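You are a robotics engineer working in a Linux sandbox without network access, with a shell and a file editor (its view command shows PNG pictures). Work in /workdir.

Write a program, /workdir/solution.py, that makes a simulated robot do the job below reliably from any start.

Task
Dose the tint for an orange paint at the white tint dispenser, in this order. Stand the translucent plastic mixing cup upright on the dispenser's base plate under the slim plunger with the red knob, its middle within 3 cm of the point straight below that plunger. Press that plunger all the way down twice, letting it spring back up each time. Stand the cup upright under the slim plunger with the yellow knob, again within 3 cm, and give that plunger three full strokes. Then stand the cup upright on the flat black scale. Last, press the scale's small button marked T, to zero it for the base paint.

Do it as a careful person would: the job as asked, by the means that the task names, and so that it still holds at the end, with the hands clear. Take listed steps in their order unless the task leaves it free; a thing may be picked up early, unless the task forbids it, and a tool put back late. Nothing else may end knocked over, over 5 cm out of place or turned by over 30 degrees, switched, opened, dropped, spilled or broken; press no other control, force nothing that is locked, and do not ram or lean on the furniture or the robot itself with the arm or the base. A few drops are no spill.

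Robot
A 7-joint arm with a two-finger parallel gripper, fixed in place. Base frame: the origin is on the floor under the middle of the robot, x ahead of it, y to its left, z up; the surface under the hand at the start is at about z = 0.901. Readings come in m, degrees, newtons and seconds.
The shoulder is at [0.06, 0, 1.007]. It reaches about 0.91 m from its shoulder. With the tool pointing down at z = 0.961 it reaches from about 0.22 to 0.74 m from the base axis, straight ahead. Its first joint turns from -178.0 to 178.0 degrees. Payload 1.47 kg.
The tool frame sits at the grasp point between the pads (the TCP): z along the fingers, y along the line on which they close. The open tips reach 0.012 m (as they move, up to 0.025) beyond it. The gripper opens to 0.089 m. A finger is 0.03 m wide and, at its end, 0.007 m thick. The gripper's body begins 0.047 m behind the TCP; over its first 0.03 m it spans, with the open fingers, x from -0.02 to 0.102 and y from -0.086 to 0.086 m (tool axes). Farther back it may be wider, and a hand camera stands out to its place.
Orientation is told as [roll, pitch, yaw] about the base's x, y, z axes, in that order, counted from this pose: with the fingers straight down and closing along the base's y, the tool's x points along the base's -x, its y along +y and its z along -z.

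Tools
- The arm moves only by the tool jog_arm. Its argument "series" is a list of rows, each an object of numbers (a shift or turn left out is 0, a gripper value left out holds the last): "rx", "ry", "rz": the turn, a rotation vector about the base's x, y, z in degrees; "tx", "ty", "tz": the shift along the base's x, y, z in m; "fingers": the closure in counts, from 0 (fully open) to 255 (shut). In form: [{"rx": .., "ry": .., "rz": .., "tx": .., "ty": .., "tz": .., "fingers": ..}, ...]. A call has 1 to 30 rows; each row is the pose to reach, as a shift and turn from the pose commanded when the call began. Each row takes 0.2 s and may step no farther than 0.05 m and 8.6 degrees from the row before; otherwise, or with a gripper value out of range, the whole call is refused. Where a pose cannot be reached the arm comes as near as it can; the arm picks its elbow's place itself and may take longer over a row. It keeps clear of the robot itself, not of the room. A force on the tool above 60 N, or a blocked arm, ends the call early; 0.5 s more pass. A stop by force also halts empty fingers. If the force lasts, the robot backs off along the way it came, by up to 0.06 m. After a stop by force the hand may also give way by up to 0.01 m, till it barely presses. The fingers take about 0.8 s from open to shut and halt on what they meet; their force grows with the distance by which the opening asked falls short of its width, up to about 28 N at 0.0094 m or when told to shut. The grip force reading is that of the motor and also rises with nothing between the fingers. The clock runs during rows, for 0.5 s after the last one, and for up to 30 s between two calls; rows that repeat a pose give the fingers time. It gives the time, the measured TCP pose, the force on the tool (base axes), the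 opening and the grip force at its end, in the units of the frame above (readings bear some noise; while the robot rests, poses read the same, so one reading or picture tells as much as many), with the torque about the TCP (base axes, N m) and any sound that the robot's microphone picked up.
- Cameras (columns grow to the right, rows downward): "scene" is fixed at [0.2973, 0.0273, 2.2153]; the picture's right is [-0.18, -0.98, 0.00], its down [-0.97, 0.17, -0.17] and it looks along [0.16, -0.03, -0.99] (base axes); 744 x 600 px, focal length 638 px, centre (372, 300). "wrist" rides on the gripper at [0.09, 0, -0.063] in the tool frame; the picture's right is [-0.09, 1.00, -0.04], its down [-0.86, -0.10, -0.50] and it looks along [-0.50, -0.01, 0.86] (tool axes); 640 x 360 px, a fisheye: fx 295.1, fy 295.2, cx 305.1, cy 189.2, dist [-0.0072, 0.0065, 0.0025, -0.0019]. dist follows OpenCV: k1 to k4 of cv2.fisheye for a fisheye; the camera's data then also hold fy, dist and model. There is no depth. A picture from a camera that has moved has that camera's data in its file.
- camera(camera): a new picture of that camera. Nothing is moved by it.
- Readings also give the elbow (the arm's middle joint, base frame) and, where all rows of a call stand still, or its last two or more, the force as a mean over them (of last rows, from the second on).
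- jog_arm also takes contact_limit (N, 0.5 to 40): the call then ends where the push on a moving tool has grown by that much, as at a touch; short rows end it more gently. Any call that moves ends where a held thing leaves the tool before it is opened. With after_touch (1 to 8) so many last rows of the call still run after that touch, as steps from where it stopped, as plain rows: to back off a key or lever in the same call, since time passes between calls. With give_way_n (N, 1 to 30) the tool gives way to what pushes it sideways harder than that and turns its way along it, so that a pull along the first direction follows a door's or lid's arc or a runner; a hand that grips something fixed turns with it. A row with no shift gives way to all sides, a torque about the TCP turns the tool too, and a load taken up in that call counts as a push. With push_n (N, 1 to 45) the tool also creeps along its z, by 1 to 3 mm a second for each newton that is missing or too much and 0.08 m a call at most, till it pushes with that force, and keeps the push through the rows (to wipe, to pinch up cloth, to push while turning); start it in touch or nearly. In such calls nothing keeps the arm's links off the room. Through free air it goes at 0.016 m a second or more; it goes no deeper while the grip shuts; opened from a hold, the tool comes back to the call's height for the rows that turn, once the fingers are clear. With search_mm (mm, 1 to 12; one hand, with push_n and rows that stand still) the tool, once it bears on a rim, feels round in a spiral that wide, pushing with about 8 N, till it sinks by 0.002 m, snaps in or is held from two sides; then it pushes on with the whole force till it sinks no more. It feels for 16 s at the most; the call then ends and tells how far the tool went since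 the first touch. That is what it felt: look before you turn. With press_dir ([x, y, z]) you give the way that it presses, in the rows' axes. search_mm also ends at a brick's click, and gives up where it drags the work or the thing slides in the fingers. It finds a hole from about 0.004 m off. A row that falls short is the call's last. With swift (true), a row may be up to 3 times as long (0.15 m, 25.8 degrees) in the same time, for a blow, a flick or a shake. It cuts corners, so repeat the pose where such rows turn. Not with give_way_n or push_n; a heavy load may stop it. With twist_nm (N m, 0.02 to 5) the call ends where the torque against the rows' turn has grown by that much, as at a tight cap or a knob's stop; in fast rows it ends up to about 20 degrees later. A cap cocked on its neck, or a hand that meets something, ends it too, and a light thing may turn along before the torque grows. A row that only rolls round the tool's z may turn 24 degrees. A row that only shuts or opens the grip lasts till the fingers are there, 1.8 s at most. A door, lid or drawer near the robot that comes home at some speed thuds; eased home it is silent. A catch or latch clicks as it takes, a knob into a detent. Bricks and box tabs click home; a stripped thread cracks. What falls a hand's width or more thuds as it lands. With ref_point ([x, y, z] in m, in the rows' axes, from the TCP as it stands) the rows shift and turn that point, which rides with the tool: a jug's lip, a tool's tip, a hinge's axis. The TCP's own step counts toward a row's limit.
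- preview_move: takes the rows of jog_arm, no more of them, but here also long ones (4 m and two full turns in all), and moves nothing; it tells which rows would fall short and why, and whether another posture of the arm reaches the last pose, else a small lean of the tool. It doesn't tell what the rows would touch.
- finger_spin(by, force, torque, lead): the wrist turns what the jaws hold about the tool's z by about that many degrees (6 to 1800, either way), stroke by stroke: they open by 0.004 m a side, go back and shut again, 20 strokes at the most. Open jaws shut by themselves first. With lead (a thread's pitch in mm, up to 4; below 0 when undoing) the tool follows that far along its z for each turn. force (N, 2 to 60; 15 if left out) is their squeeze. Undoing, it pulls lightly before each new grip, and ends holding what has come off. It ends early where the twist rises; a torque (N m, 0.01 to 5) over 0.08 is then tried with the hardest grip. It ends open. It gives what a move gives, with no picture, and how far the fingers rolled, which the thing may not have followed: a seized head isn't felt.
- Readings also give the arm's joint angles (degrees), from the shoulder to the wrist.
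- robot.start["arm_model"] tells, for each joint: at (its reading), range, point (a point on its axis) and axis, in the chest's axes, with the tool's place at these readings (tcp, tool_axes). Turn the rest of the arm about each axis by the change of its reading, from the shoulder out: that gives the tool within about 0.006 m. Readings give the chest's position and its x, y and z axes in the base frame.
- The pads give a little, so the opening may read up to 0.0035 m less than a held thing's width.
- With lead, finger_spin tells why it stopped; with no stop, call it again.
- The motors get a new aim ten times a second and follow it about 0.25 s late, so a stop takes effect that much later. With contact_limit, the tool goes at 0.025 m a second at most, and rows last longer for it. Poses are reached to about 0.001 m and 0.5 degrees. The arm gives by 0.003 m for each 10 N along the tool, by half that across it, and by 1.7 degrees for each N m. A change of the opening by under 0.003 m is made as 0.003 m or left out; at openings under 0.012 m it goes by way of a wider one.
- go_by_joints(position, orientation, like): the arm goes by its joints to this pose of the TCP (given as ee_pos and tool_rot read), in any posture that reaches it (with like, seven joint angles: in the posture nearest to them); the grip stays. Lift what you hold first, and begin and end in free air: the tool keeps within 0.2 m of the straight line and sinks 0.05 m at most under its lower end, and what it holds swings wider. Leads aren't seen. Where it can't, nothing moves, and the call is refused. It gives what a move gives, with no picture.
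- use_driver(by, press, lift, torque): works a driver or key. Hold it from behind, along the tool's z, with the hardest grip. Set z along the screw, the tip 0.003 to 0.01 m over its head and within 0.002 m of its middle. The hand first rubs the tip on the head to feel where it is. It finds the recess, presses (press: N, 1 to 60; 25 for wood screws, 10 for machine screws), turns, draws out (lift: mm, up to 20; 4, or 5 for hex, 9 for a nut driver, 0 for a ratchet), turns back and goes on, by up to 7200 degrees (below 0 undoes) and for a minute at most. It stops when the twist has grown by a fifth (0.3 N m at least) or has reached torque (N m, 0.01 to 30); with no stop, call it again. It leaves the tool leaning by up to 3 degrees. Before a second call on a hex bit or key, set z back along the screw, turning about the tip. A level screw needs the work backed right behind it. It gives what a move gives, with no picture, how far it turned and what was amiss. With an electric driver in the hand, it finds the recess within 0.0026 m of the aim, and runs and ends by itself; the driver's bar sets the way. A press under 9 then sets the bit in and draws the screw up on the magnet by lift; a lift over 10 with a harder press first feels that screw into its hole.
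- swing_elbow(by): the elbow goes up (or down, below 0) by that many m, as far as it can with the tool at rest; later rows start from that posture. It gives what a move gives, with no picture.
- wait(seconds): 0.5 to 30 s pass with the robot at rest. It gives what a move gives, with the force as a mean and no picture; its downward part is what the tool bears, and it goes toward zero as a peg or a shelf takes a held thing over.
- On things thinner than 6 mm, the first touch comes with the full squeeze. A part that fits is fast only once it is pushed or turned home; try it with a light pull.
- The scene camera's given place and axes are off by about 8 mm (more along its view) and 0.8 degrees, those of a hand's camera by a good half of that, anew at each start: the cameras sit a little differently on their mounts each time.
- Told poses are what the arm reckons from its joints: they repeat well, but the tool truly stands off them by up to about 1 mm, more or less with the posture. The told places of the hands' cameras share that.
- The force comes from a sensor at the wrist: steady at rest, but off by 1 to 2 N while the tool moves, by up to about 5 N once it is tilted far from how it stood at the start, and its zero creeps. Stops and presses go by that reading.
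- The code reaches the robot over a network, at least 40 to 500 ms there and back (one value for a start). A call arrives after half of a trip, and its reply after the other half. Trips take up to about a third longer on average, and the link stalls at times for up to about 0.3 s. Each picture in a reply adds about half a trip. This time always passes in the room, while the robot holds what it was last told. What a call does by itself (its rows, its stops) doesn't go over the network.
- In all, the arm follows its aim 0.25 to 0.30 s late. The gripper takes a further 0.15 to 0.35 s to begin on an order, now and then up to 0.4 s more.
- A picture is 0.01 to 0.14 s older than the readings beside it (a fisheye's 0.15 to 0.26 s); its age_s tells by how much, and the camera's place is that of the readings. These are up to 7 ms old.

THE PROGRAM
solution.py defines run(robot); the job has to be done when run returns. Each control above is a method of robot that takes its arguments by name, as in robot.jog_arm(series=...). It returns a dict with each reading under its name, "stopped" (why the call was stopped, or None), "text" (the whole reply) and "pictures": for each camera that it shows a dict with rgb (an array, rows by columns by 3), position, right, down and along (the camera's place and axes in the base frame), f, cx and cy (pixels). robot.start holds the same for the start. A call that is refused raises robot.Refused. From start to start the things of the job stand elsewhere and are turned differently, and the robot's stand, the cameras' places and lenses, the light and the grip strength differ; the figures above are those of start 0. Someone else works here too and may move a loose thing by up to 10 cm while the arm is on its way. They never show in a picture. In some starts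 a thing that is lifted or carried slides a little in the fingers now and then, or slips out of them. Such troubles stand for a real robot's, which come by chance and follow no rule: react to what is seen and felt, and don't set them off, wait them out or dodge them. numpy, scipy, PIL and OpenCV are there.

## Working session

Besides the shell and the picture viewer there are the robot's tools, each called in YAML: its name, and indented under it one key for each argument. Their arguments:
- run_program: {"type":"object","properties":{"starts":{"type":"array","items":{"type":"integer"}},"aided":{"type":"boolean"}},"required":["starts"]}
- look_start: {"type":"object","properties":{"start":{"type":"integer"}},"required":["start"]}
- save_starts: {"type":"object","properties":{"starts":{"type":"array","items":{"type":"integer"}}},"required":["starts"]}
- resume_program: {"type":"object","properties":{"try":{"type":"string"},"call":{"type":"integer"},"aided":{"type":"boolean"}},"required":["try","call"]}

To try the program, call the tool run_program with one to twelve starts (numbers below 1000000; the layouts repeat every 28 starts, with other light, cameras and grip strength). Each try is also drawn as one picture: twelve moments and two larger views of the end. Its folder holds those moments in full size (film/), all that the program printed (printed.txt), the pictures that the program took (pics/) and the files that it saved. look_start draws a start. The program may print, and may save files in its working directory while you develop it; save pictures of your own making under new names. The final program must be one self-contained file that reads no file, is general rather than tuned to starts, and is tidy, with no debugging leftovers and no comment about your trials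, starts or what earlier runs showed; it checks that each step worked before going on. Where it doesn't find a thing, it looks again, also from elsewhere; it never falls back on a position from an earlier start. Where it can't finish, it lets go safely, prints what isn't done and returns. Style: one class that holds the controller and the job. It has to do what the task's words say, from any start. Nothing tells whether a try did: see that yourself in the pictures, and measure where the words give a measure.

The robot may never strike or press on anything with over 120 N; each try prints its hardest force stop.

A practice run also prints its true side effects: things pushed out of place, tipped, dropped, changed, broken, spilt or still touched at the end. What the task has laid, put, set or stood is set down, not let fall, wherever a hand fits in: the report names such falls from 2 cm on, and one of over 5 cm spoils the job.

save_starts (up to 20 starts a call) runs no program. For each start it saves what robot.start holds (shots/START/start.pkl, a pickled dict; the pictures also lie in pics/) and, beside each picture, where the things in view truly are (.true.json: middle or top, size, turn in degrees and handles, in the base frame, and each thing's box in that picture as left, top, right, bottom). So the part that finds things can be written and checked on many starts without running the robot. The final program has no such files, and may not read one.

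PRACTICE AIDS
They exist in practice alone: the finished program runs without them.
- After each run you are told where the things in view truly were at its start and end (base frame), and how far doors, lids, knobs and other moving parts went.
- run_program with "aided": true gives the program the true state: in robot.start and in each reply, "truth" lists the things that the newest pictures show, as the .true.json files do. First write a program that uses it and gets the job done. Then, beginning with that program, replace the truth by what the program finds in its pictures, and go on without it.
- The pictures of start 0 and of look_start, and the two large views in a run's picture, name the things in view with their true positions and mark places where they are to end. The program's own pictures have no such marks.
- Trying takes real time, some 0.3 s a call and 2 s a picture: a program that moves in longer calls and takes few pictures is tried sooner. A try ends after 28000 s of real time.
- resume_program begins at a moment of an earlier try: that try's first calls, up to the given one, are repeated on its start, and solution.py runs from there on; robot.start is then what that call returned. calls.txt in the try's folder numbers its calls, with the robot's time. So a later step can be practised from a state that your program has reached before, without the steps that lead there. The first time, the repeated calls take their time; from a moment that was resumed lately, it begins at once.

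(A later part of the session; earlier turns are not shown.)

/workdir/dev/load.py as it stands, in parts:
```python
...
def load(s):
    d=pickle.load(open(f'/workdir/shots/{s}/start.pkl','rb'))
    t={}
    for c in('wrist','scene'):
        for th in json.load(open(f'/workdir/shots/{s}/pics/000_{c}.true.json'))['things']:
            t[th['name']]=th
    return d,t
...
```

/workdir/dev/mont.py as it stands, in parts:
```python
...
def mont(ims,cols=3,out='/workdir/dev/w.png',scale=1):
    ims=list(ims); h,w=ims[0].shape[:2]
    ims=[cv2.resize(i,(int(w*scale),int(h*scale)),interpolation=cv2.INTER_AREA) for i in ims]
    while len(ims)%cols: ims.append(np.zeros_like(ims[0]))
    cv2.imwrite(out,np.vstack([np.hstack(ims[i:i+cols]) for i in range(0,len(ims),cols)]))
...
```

```bash
cd /workdir && ls && ls runs && ls dev && cat dev/base.py && cat dev/collect.py
```

```text
dev
pics
runs
shots
solution.py
start0
003_start0
004_start0
005_start0
006_start0
007_start16
007_start3
007_start7
007_start8
008_start7
009_start12
009_start15
009_start16
009_start7
009_start8
010_start8
011_start7
012_start8
013_start104
013_start122
013_start125
013_start162
013_start186
013_start35
013_start36
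013_start59
013_start61
013_start85
base.py
cam.py
collect.py
f.png
kin.py
load.py
m0.png
m12.png
m18.png
m24.png
m30.png
m6.png
mont.py
st2.py
stiff.py
summ0.py
w.png
import numpy as np, pickle, cv2
from scipy.spatial.transform import Rotation as Rot
DOWN=np.diag([-1.,1.,-1.])
def ori(yaw=0,pitch=0,spin=0):
    return Rot.from_euler('z',yaw,degrees=True).as_matrix()@Rot.from_euler('y',-pitch,degrees=True).as_matrix()@DOWN@Rot.from_euler('z',spin,degrees=True).as_matrix()
class B:
    def __init__(s,robot):
        s.r=robot; s.last=robot.start
        s.p=np.array(s.last['ee_pos']); s.R=Rot.from_euler('xyz',s.last['tool_rot'],degrees=True).as_matrix()@DOWN
        s.n=0
    def show(s,tag=''):
        l=s.last
        print(tag,l['time_s'],l['ee_pos'],l['tool_rot'],'F',l['force'],'M',l['moment'],'gap',l['finger_gap'],l['gripper_force'],'q',l['joint angles'],'el',l['elbow'],l['stopped'])
    def move(s,p=None,R=None,step=.03,turn=6,fingers=None,**kw):
        p=s.p if p is None else np.array(p,float); R=s.R if R is None else R
        rv=Rot.from_matrix(R@s.R.T).as_rotvec(degrees=True); d=p-s.p
        n=max(1,int(np.ceil(max(np.linalg.norm(d)/step,np.linalg.norm(rv)/turn))))
        k=0
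        while k<n:
            m=min(30,n-k); rows=[]
            for i in range(1,m+1):
                r=dict(zip(('tx','ty','tz','rx','ry','rz'),[float(x) for x in np.r_[d,rv]*i/n]))
                if fingers is not None: r['fingers']=fingers
                rows.append(r)
            s.last=s.r.jog_arm(series=rows,**kw); k+=m
            if s.last['stopped'] or 'out of reach' in s.last['text']:
                s.sync(); return s.last
        s.p=p; s.R=R
        return s.last
    def sync(s):
        s.p=np.array(s.last['ee_pos']); s.R=Rot.from_euler('xyz',s.last['tool_rot'],degrees=True).as_matrix()@DOWN
    def grip(s,v,n=1):
        s.last=s.r.jog_arm(series=[{'fingers':v}]*n); return s.last
    def pic(s,cam='wrist'):
        r=s.r.camera(camera=cam); return r['pictures'][cam]
import json
Z=np.array([0,0,1.])
def hv(d): return np.array([np.cos(np.radians(d)),np.sin(np.radians(d)),0])
PICS=True
SH=np.array([.06,0,1.007]); POLE=np.array([-.09,.163])
def roomy(p,R):
    w=p-.247*R[:,2]; d=w-SH; a=d@R[:,2]; reach=np.hypot(a,np.sqrt(d@d-a*a)-.076)
    t=np.clip((POLE-SH[:2])@d[:2]/(d[:2]@d[:2]),0,1)
    return .2<reach<.62 and np.linalg.norm(SH[:2]+t*d[:2]-POLE)>.10 and np.linalg.norm(w[:2]-POLE)>.14
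def run(robot):
    b=B(robot); LOG=[]
    T={t['name']:t for t in robot.start['truth']}
    w=robot.start['pictures']['wrist']; mount=b.R.T@(w['position']-b.p)
    def snap(tag,cam='wrist'):
        r={**b.last,**robot.camera(camera=cam)} if PICS else b.last; seen=None
        for t in r['truth']:
            T[t['name']]=t
            if t['name']=='mixing cup': seen=t
        if PICS: p=dict(r['pictures'][cam]); p['rgb']=cv2.imencode('.png',p['rgb'])[1]
        if PICS: LOG.append(dict(tag=tag,cam=cam,pic=p,truth=dict(T),seen=seen is not None,pos=r['ee_pos'],rot=r['tool_rot'],gap=r['finger_gap']))
        rel=None if seen is None else np.round(b.R.T@(np.array(seen['centre'])-r['ee_pos']),3).tolist()
        print(tag,r['time_s'],'CUP',seen and (seen['centre'],seen['tilt']),rel if 'held' in tag else '','gap',r['finger_gap'],'q',np.round(r['joint angles']).astype(int).tolist(),'el',np.round(r['elbow'],2).tolist(),'yaw',round(r['tool_rot'][2]-face),'err %.3f'%np.linalg.norm(b.p-r['ee_pos']))
        return np.array(T['mixing cup']['centre'])
    mv=b.move
    def move(*a,**k):
        if np.linalg.norm(b.last['force'])<5 and np.linalg.norm(b.p-b.last['ee_pos'])>.005: print('resync'); b.sync()
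        r=mv(*a,**k)
        if r['stopped'] and 'as much as was asked' not in r['stopped']: print('STOP',r['stopped'])
        for key in r:
            if key not in known: print('KEY',key,r[key])
        return r
    known=set(robot.start)|{"joints allow a turn about the tool's z of",'mean force','stops so far'}
    b.move=move
    z0=T['red tint plunger']['centre'][2]-.3695
    red=np.array(T['red tint plunger']['handles'][0]); yel=np.array(T['yellow tint plunger']['handles'][0])
    v=red-yel; face=np.degrees(np.arctan2(-v[0],v[1])); U=hv(face); V=hv(face+90)
    at=lambda u,v,h:np.r_[red[:2],z0]+u*U+v*V+h*Z
    bear=lambda p:np.degrees(np.arctan2(p[1],p[0]-.06))
    def pinch(c,z,head,pitch=50):
        R=Rot.from_rotvec(hv(head)*5,degrees=True).as_matrix()@ori(head,pitch)
        return np.r_[c[:2],z+.11-.009]-.044*hv(head+90)-.002*hv(head),R
    def choose(poses,wish,lo,hi):
        for h in sorted(np.arange(lo,hi+1,4.),key=lambda h:abs(h-wish)):
            ps=poses(h)
            if all(roomy(*x) for x in ps):
                rows=[dict(zip(('tx','ty','tz','rx','ry','rz'),map(float,np.r_[p-b.p,Rot.from_matrix(R@b.R.T).as_rotvec(degrees=True)]))) for p,R in ps]
                t=robot.preview_move(series=rows)['text']
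                if 'fall short' not in t:
                    if abs(h-wish)>4: print('  shifted heading',round(h-wish))
                    return h
                print('  preview',round(h-wish),t[:150])
        print('NO HEADING'); raise StopIteration
    def heading(c,back=.075,wish=None):
        def poses(h):
            p,R=pinch(c,z0,h); return [(p-back*R[:,2],R),(p,R)]
        return choose(poses,np.clip(face-48,bear(c)-68,bear(c)-30) if wish is None else wish,bear(c)-80,bear(c)+10)
    def look(tag,P,D,pitch,off,fingers=None,aim=24):
        a=np.radians(pitch+aim)
        poses=lambda h:[(P-D*(np.sin(a)*hv(h)-np.cos(a)*Z)-ori(h,pitch)@mount,ori(h,pitch))]
        b.move(*poses(choose(poses,bear(P)-off,bear(P)-80,bear(P)+10))[0],fingers=fingers); return snap(tag)
    def carry(goal,zg,hg,tag):
        cup=np.array(T['mixing cup']['centre']); z=T['mixing cup']['foot_top_z'][0]
        far=.15 if (cup-red)@U>-.1 else .085
        h=heading(cup,far)
        for back in(far,.075,.075):
            p,R=pinch(cup,z,h)
            b.move(p-back*R[:,2],R,fingers=130); old=cup; cup=snap('pre'); z=T['mixing cup']['foot_top_z'][0]
            if back<.1 and np.linalg.norm(old-cup)<.003: break
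        r=b.move(p,contact_limit=4)
        if r['stopped']: print('TOUCHED going in')
        b.grip(255); print('gap',b.last['finger_gap'])
        if b.last['finger_gap']<.003: raise StopIteration
        b.move(p+(max(zg-z,0)+.013)*Z,step=.01); snap('held1')
        far=.075 if tag=='scale' else .15
        p2,R2=pinch(goal,zg,heading(goal,far,hg))
        b.move((b.p+p2+.013*Z)/2,step=.02); snap('held2')
        b.move(p2+.009*Z,R2,step=.02); snap('held3')
        if tag=='scale': snap('heldscene','scene')
        b.move(p2-.01*Z,step=.003,contact_limit=3); print('down',(b.p-p2).round(4))
        b.grip(130)
        b.move(p2-.075*R2[:,2],step=.02); snap('out')
        if far>.1: b.move(p2-.15*R2[:,2],step=.02); snap('out')
        else: b.move(b.p+.04*Z)
    def place(goal,zg,hg,tag):
        for i in range(3):
            carry(goal,zg,hg,tag); c=T['mixing cup']
            if c['tilt']>20: raise StopIteration
            if np.linalg.norm((np.array(c['centre'])-goal)[:2])<.015: return
    tip=lambda R:R@np.array([.015,0,.025])
    def press(k,n,name):
        R3=ori(bear(k)-20,50); print('press roomy',roomy(k+.012*Z-tip(R3),R3))
        b.move(k-.05*Z-.17*U,ori(bear(k)-25,25),fingers=255); snap('cupcheck')
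        b.move(k+.03*Z-tip(R3)-.08*U,R3); snap('hover')
        b.move(k+.025*Z-tip(R3))
        def swivel():
            w=b.p-.247*b.R[:,2]+.06*b.R[:,0]-SH; w/=np.linalg.norm(w); up=Z-w*w[2]; up/=np.linalg.norm(up); e=b.last['elbow']-SH
            return round(np.degrees(np.arctan2(e@np.cross(w,up),e@up)))
        sw=[swivel()]
        while abs(sw[-1])<42 and len(sw)<4:
            b.last=robot.swing_elbow(by=-.02); sw.append(swivel())
        b.move(k+.012*Z-tip(R3)); snap('above'); print('swivel',sw,swivel())
        deep=k-.018*Z-tip(R3)
        for i in range(n):
            b.move(deep,step=.006); out=[]
            for j in range(10):
                l=b.last; now=[t['now'] for t in l['truth'] if t['name']==name][0]; out.append((round(1000*(l['ee_pos'][2]-(k-tip(R3))[2]),1),l['force'][2],now))
                if len(out)>1 and out[-2][0]-out[-1][0]<.6: break
                b.move(b.p-.004*Z)
            print('press',out); deep=b.p+.004*Z
            if i==0: snap('pressed')
            b.move(k+.012*Z-tip(R3),step=.01)
        b.move(k+.03*Z-tip(R3)-.13*U)
    try:
        snap('start'); snap('start','scene')
        mid=(red+yel)/2
        look('knob',mid,.30,45,12); look('knob',mid,.24,55,50,aim=20); snap('knob','scene'); look('knob',mid,.26,35,20,aim=42); look('knob',mid,.24,62,20,aim=10)
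        look('strip',at(-.2,.15,.06),.36,8,30); snap('strip','scene'); look('strip',at(-.2,-.02,.06),.36,8,20); look('strip',at(-.2,-.18,.06),.36,8,20); snap('strip','scene')
        for off in(25,65):
            look('near',np.array(T['mixing cup']['centre']),.25,20,off)
        place(red-.005*U,z0+.012,None,'red')
        press(red,2,'red tint plunger')
        place(yel-.005*U,z0+.012,None,'yellow')
        press(yel,3,'yellow tint plunger')
        pan=np.array(T['paint scale pan']['top'])
        look('scale',pan-.04*U,.3,10,20); look('scale',pan-.04*U,.3,10,55)
        pan=np.array(T['paint scale pan']['top'])
        place(pan,pan[2],bear(pan)-38,'scale')
        t=np.array(T['paint scale tare button']['handles'][0])
        look('tare',t+.03*U,.27,15,20,255); look('tare',t+.02*U,.25,10,55)
        R=ori(bear(t)-30,12)
        b.move(t+.15*Z-tip(R),R)
        b.move(t+.05*Z-tip(R),R); snap('tare')
        b.move(t+.008*Z-tip(R),R)
        b.move(t-.01*Z-tip(R),step=.002,contact_limit=2); out=[]
        for j in range(6):
            l=b.last; out.append((round(1000*(l['ee_pos'][2]-(t-tip(R))[2]),1),l['force'][2],[x['now'] for x in l['truth'] if 'tare' in x['name']]))
            if l['force'][2]>12: break
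            b.move(b.p-.0015*Z)
        print('tare',out)
        b.move(t+.05*Z-tip(R),R); snap('tared')
        b.move(t+.15*Z-tip(R),R); snap('tared')
    except StopIteration: print('TIPPED')
    finally: pickle.dump(LOG,open('log.pkl','wb'))
    print('\n'*3000)
```

```bash
cd /workdir && cat dev/cam.py dev/load.py dev/mont.py dev/kin.py; nproc; free -g; python3 -c "import cv2,scipy,numpy;print(cv2.__version__,scipy.__version__,numpy.__version__)"
```

```text
import numpy as np, json, cv2
class Cam:
    def __init__(s,p):
        s.rgb=p.get('rgb'); s.o=np.array(p['position'],float)
        s.A=np.array([p['right'],p['down'],p['along']],float)
        s.f=np.array([p['f'],p.get('fy',p['f'])],float); s.c=np.array([p['cx'],p['cy']],float)
        s.k=np.array(p['dist']) if p.get('model')=='fisheye' else None
    def proj(s,P):
        q=(np.asarray(P,float)-s.o)@s.A.T
        if s.k is None: return q[...,:2]/q[...,2:]*s.f+s.c
        r=np.maximum(np.hypot(q[...,0],q[...,1]),1e-9); t=np.arctan2(r,q[...,2]); t2=t*t
        td=t*(1+t2*(s.k[0]+t2*(s.k[1]+t2*(s.k[2]+t2*s.k[3]))))
        return q[...,:2]*(td/r)[...,None]*s.f+s.c
    def ray(s,px):
        m=(np.asarray(px,float)-s.c)/s.f
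        if s.k is None: d=np.concatenate([m,np.ones(m.shape[:-1]+(1,))],-1)
        else:
            td=np.maximum(np.linalg.norm(m,axis=-1),1e-9); t=td.copy()
            for _ in range(8):
                t2=t*t; t=td/(1+t2*(s.k[0]+t2*(s.k[1]+t2*(s.k[2]+t2*s.k[3]))))
            d=np.concatenate([m*(np.sin(t)/td)[...,None],np.cos(t)[...,None]],-1)
        d=d@s.A; return d/np.linalg.norm(d,axis=-1,keepdims=True)
    def onz(s,px,z):
        d=s.ray(px); return s.o+d*((z-s.o[2])/d[...,2:])
def lc(path):
    p=json.load(open(path+'.json')); p['rgb']=cv2.imread(path+'.png')[:,:,::-1].copy(); return Cam(p)
def tri(obs):
    A=0;b=0
    for c,px in obs:
        d=c.ray(px); M=np.eye(3)-np.outer(d,d); A=A+M; b=b+M@c.o
    P=np.linalg.solve(A,b); return P,[np.round(c.proj(P)-px,1).tolist() for c,px in obs]
import pickle, json, numpy as np, cv2
def load(s):
    d=pickle.load(open(f'/workdir/shots/{s}/start.pkl','rb'))
    t={}
    for c in('wrist','scene'):
        for th in json.load(open(f'/workdir/shots/{s}/pics/000_{c}.true.json'))['things']:
            t[th['name']]=th
    return d,t
import os
def truth(s):
    t={}
    for k in range(s%28,400,28):
        if os.path.exists(f'/workdir/shots/{k}'):
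            t.update(load(k)[1])
    return t
def frame(s):
    t=truth(s); R=np.array(t['red tint plunger']['centre']); B=np.array(t.get('black tint plunger',t['yellow tint plunger'])['centre'])
    v=(R-B); v/=np.linalg.norm(v); u=np.array([v[1],-v[0],0]); return R-[0,0,.3695],np.array([u,v,[0,0,1]])
import cv2,glob,sys,numpy as np
def mont(ims,cols=3,out='/workdir/dev/w.png',scale=1):
    ims=list(ims); h,w=ims[0].shape[:2]
    ims=[cv2.resize(i,(int(w*scale),int(h*scale)),interpolation=cv2.INTER_AREA) for i in ims]
    while len(ims)%cols: ims.append(np.zeros_like(ims[0]))
    cv2.imwrite(out,np.vstack([np.hstack(ims[i:i+cols]) for i in range(0,len(ims),cols)]))
if __name__=='__main__':
    f=sorted(glob.glob(sys.argv[1]+'/pics/*'+sys.argv[2]+'.png')); f=eval('f['+sys.argv[3]+']') if ':' in sys.argv[3] else [f[int(i)] for i in sys.argv[3].split(',')]
    ims=[]
    for x in f:
        im=cv2.imread(x)
        if 'wrist' in x: im=im[::-1,::-1].copy()
        cv2.putText(im,x.split('/')[-1][:3],(5,20),0,.7,(0,255,0),2); ims.append(im)
    mont(ims,int(sys.argv[4]) if len(sys.argv)>4 else 3,scale=float(sys.argv[5]) if len(sys.argv)>5 else 1)
import numpy as np
from scipy.spatial.transform import Rotation as Rot
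from base import ori, DOWN
class Arm:
    def __init__(s,st):
        m=st['arm_model']; s.q0=np.array(m['at']); s.lim=np.array(m['range']); c=np.array(st['chest position'])
        s.P=np.array(m['point'])+c; s.A=np.array(m['axis']); s.A/=np.linalg.norm(s.A,axis=1,keepdims=True); s.t=np.array(m['tcp'])+c; s.R=np.array(m['tool_axes']).T
    def fk(s,q):
        R=np.eye(3); t=np.zeros(3); P=[];A=[]
        Rs=Rot.from_rotvec(s.A*np.radians(q-s.q0)[:,None]).as_matrix()
        for i in range(7):
            P.append(R@s.P[i]+t); A.append(R@s.A[i])
            t=t+R@(s.P[i]-Rs[i]@s.P[i]); R=R@Rs[i]
        return R@s.t+t,R@s.R,np.array(P),np.array(A)
    def jac(s,q):
        p,R,P,A=s.fk(q); return p,R,np.vstack([np.cross(A,p-P).T,A.T])
    def ik(s,q,p1,R1,it=60):
        q=np.array(q,float)
        for _ in range(it):
            p,R,J=s.jac(q); e=np.r_[p1-p,Rot.from_matrix(R1@R.T).as_rotvec()]
            if np.linalg.norm(e)<1e-4: return q
            d=J.T@np.linalg.solve(J@J.T+1e-5*np.eye(6),e); d*=min(1,.15/abs(d).max()); q+=np.degrees(d)
        return None
    def swivel(s,q):
        p,R,P,A=s.fk(q); w=P[4]-P[0]; w/=np.linalg.norm(w); e=P[3]-P[0]
        up=np.array([0,0,1.]); up-=w*(up@w); up/=np.linalg.norm(up); right=np.cross(w,up)
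        return np.degrees(np.arctan2(e@right,e@up))
    def family(s,q,p,R,n=30,step=6):
        out=[q]
        for sg in(1,-1):
            c=q.copy(); prev=None
            for k in range(n):
                nv=np.linalg.svd(s.jac(c)[2])[2][-1]
                if prev is None: nv*=sg*np.sign(nv[2])
                elif nv@prev<0: nv=-nv
                prev=nv; c=s.ik(c+nv*step,p,R)
                if c is None: break
                out=out+[c] if sg>0 else [c]+out
        return out
2
               total        used        free      shared  buff/cache   available
Mem:               3           0           3           0           0           3
Swap:              0           0           0
4.12.0 1.16.1 2.3.5
```

```bash
cd /workdir && cat > dev/logs.py <<'E'
import pickle,cv2,numpy as np,glob
def log(run):
    L=pickle.load(open(f'/workdir/runs/{run}/log.pkl','rb'))
    for e in L:
        if e['pic']['rgb'].ndim<3: e['pic']['rgb']=cv2.imdecode(e['pic']['rgb'],1)
    return L
RUNS=[x.split('/')[-1] for x in sorted(glob.glob('/workdir/runs/013_*'))]
def up(e,im=None):
    im=(e['pic']['rgb'] if im is None else im)[:,:,::-1]
    im=(im[::-1,::-1] if e['cam']=='wrist' else im).copy(); return im
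E
cd dev && python3 -c "
from logs import *; from mont import mont
L=log('013_start35'); ims=[]
for i,e in enumerate(L):
    if e['cam']=='wrist':
        im=up(e); cv2.putText(im,f'{i} '+e['tag'],(5,20),0,.7,(0,255,0),2); ims.append(im)
print([(i,e['tag'],e['cam'][0]) for i,e in enumerate(L)])
mont(ims[:12],3)
mont(ims[12:24],3,out='w2.png')
mont(ims[-15:],3,out='w3.png')
print({k:v for k,v in L[3]['pic'].items() if k!='rgb'})
"
```

```text
[(0, 'start', 'w'), (1, 'start', 's'), (2, 'knob', 'w'), (3, 'knob', 'w'), (4, 'knob', 's'), (5, 'knob', 'w'), (6, 'knob', 'w'), (7, 'strip', 'w'), (8, 'strip', 's'), (9, 'strip', 'w'), (10, 'strip', 'w'), (11, 'strip', 's'), (12, 'near', 'w'), (13, 'near', 'w'), (14, 'pre', 'w'), (15, 'held1', 'w'), (16, 'held2', 'w'), (17, 'held3', 'w'), (18, 'out', 'w'), (19, 'out', 'w'), (20, 'cupcheck', 'w'), (21, 'hover', 'w'), (22, 'above', 'w'), (23, 'pressed', 'w'), (24, 'pre', 'w'), (25, 'pre', 'w'), (26, 'held1', 'w'), (27, 'held2', 'w'), (28, 'held3', 'w'), (29, 'out', 'w'), (30, 'out', 'w'), (31, 'cupcheck', 'w'), (32, 'hover', 'w'), (33, 'above', 'w'), (34, 'pressed', 'w'), (35, 'scale', 'w'), (36, 'scale', 'w'), (37, 'pre', 'w'), (38, 'pre', 'w'), (39, 'held1', 'w'), (40, 'held2', 'w'), (41, 'held3', 'w'), (42, 'heldscene', 's'), (43, 'out', 'w'), (44, 'tare', 'w'), (45, 'tare', 'w'), (46, 'tare', 'w'), (47, 'tared', 'w'), (48, 'tared', 'w')]
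{'position': array([0.099 , 0.4994, 1.3398]), 'right': array([-0.4394,  0.8952, -0.0749]), 'down': array([0.0479, 0.1066, 0.9931]), 'along': array([ 0.897 ,  0.4327, -0.0896]), 'f': 275.0, 'cx': 319.4, 'cy': 188.8, 'fy': 275.1, 'dist': array([ 0.0217,  0.0097,  0.0008, -0.002 ]), 'model': 'fisheye', 'age_s': 0.181}
```

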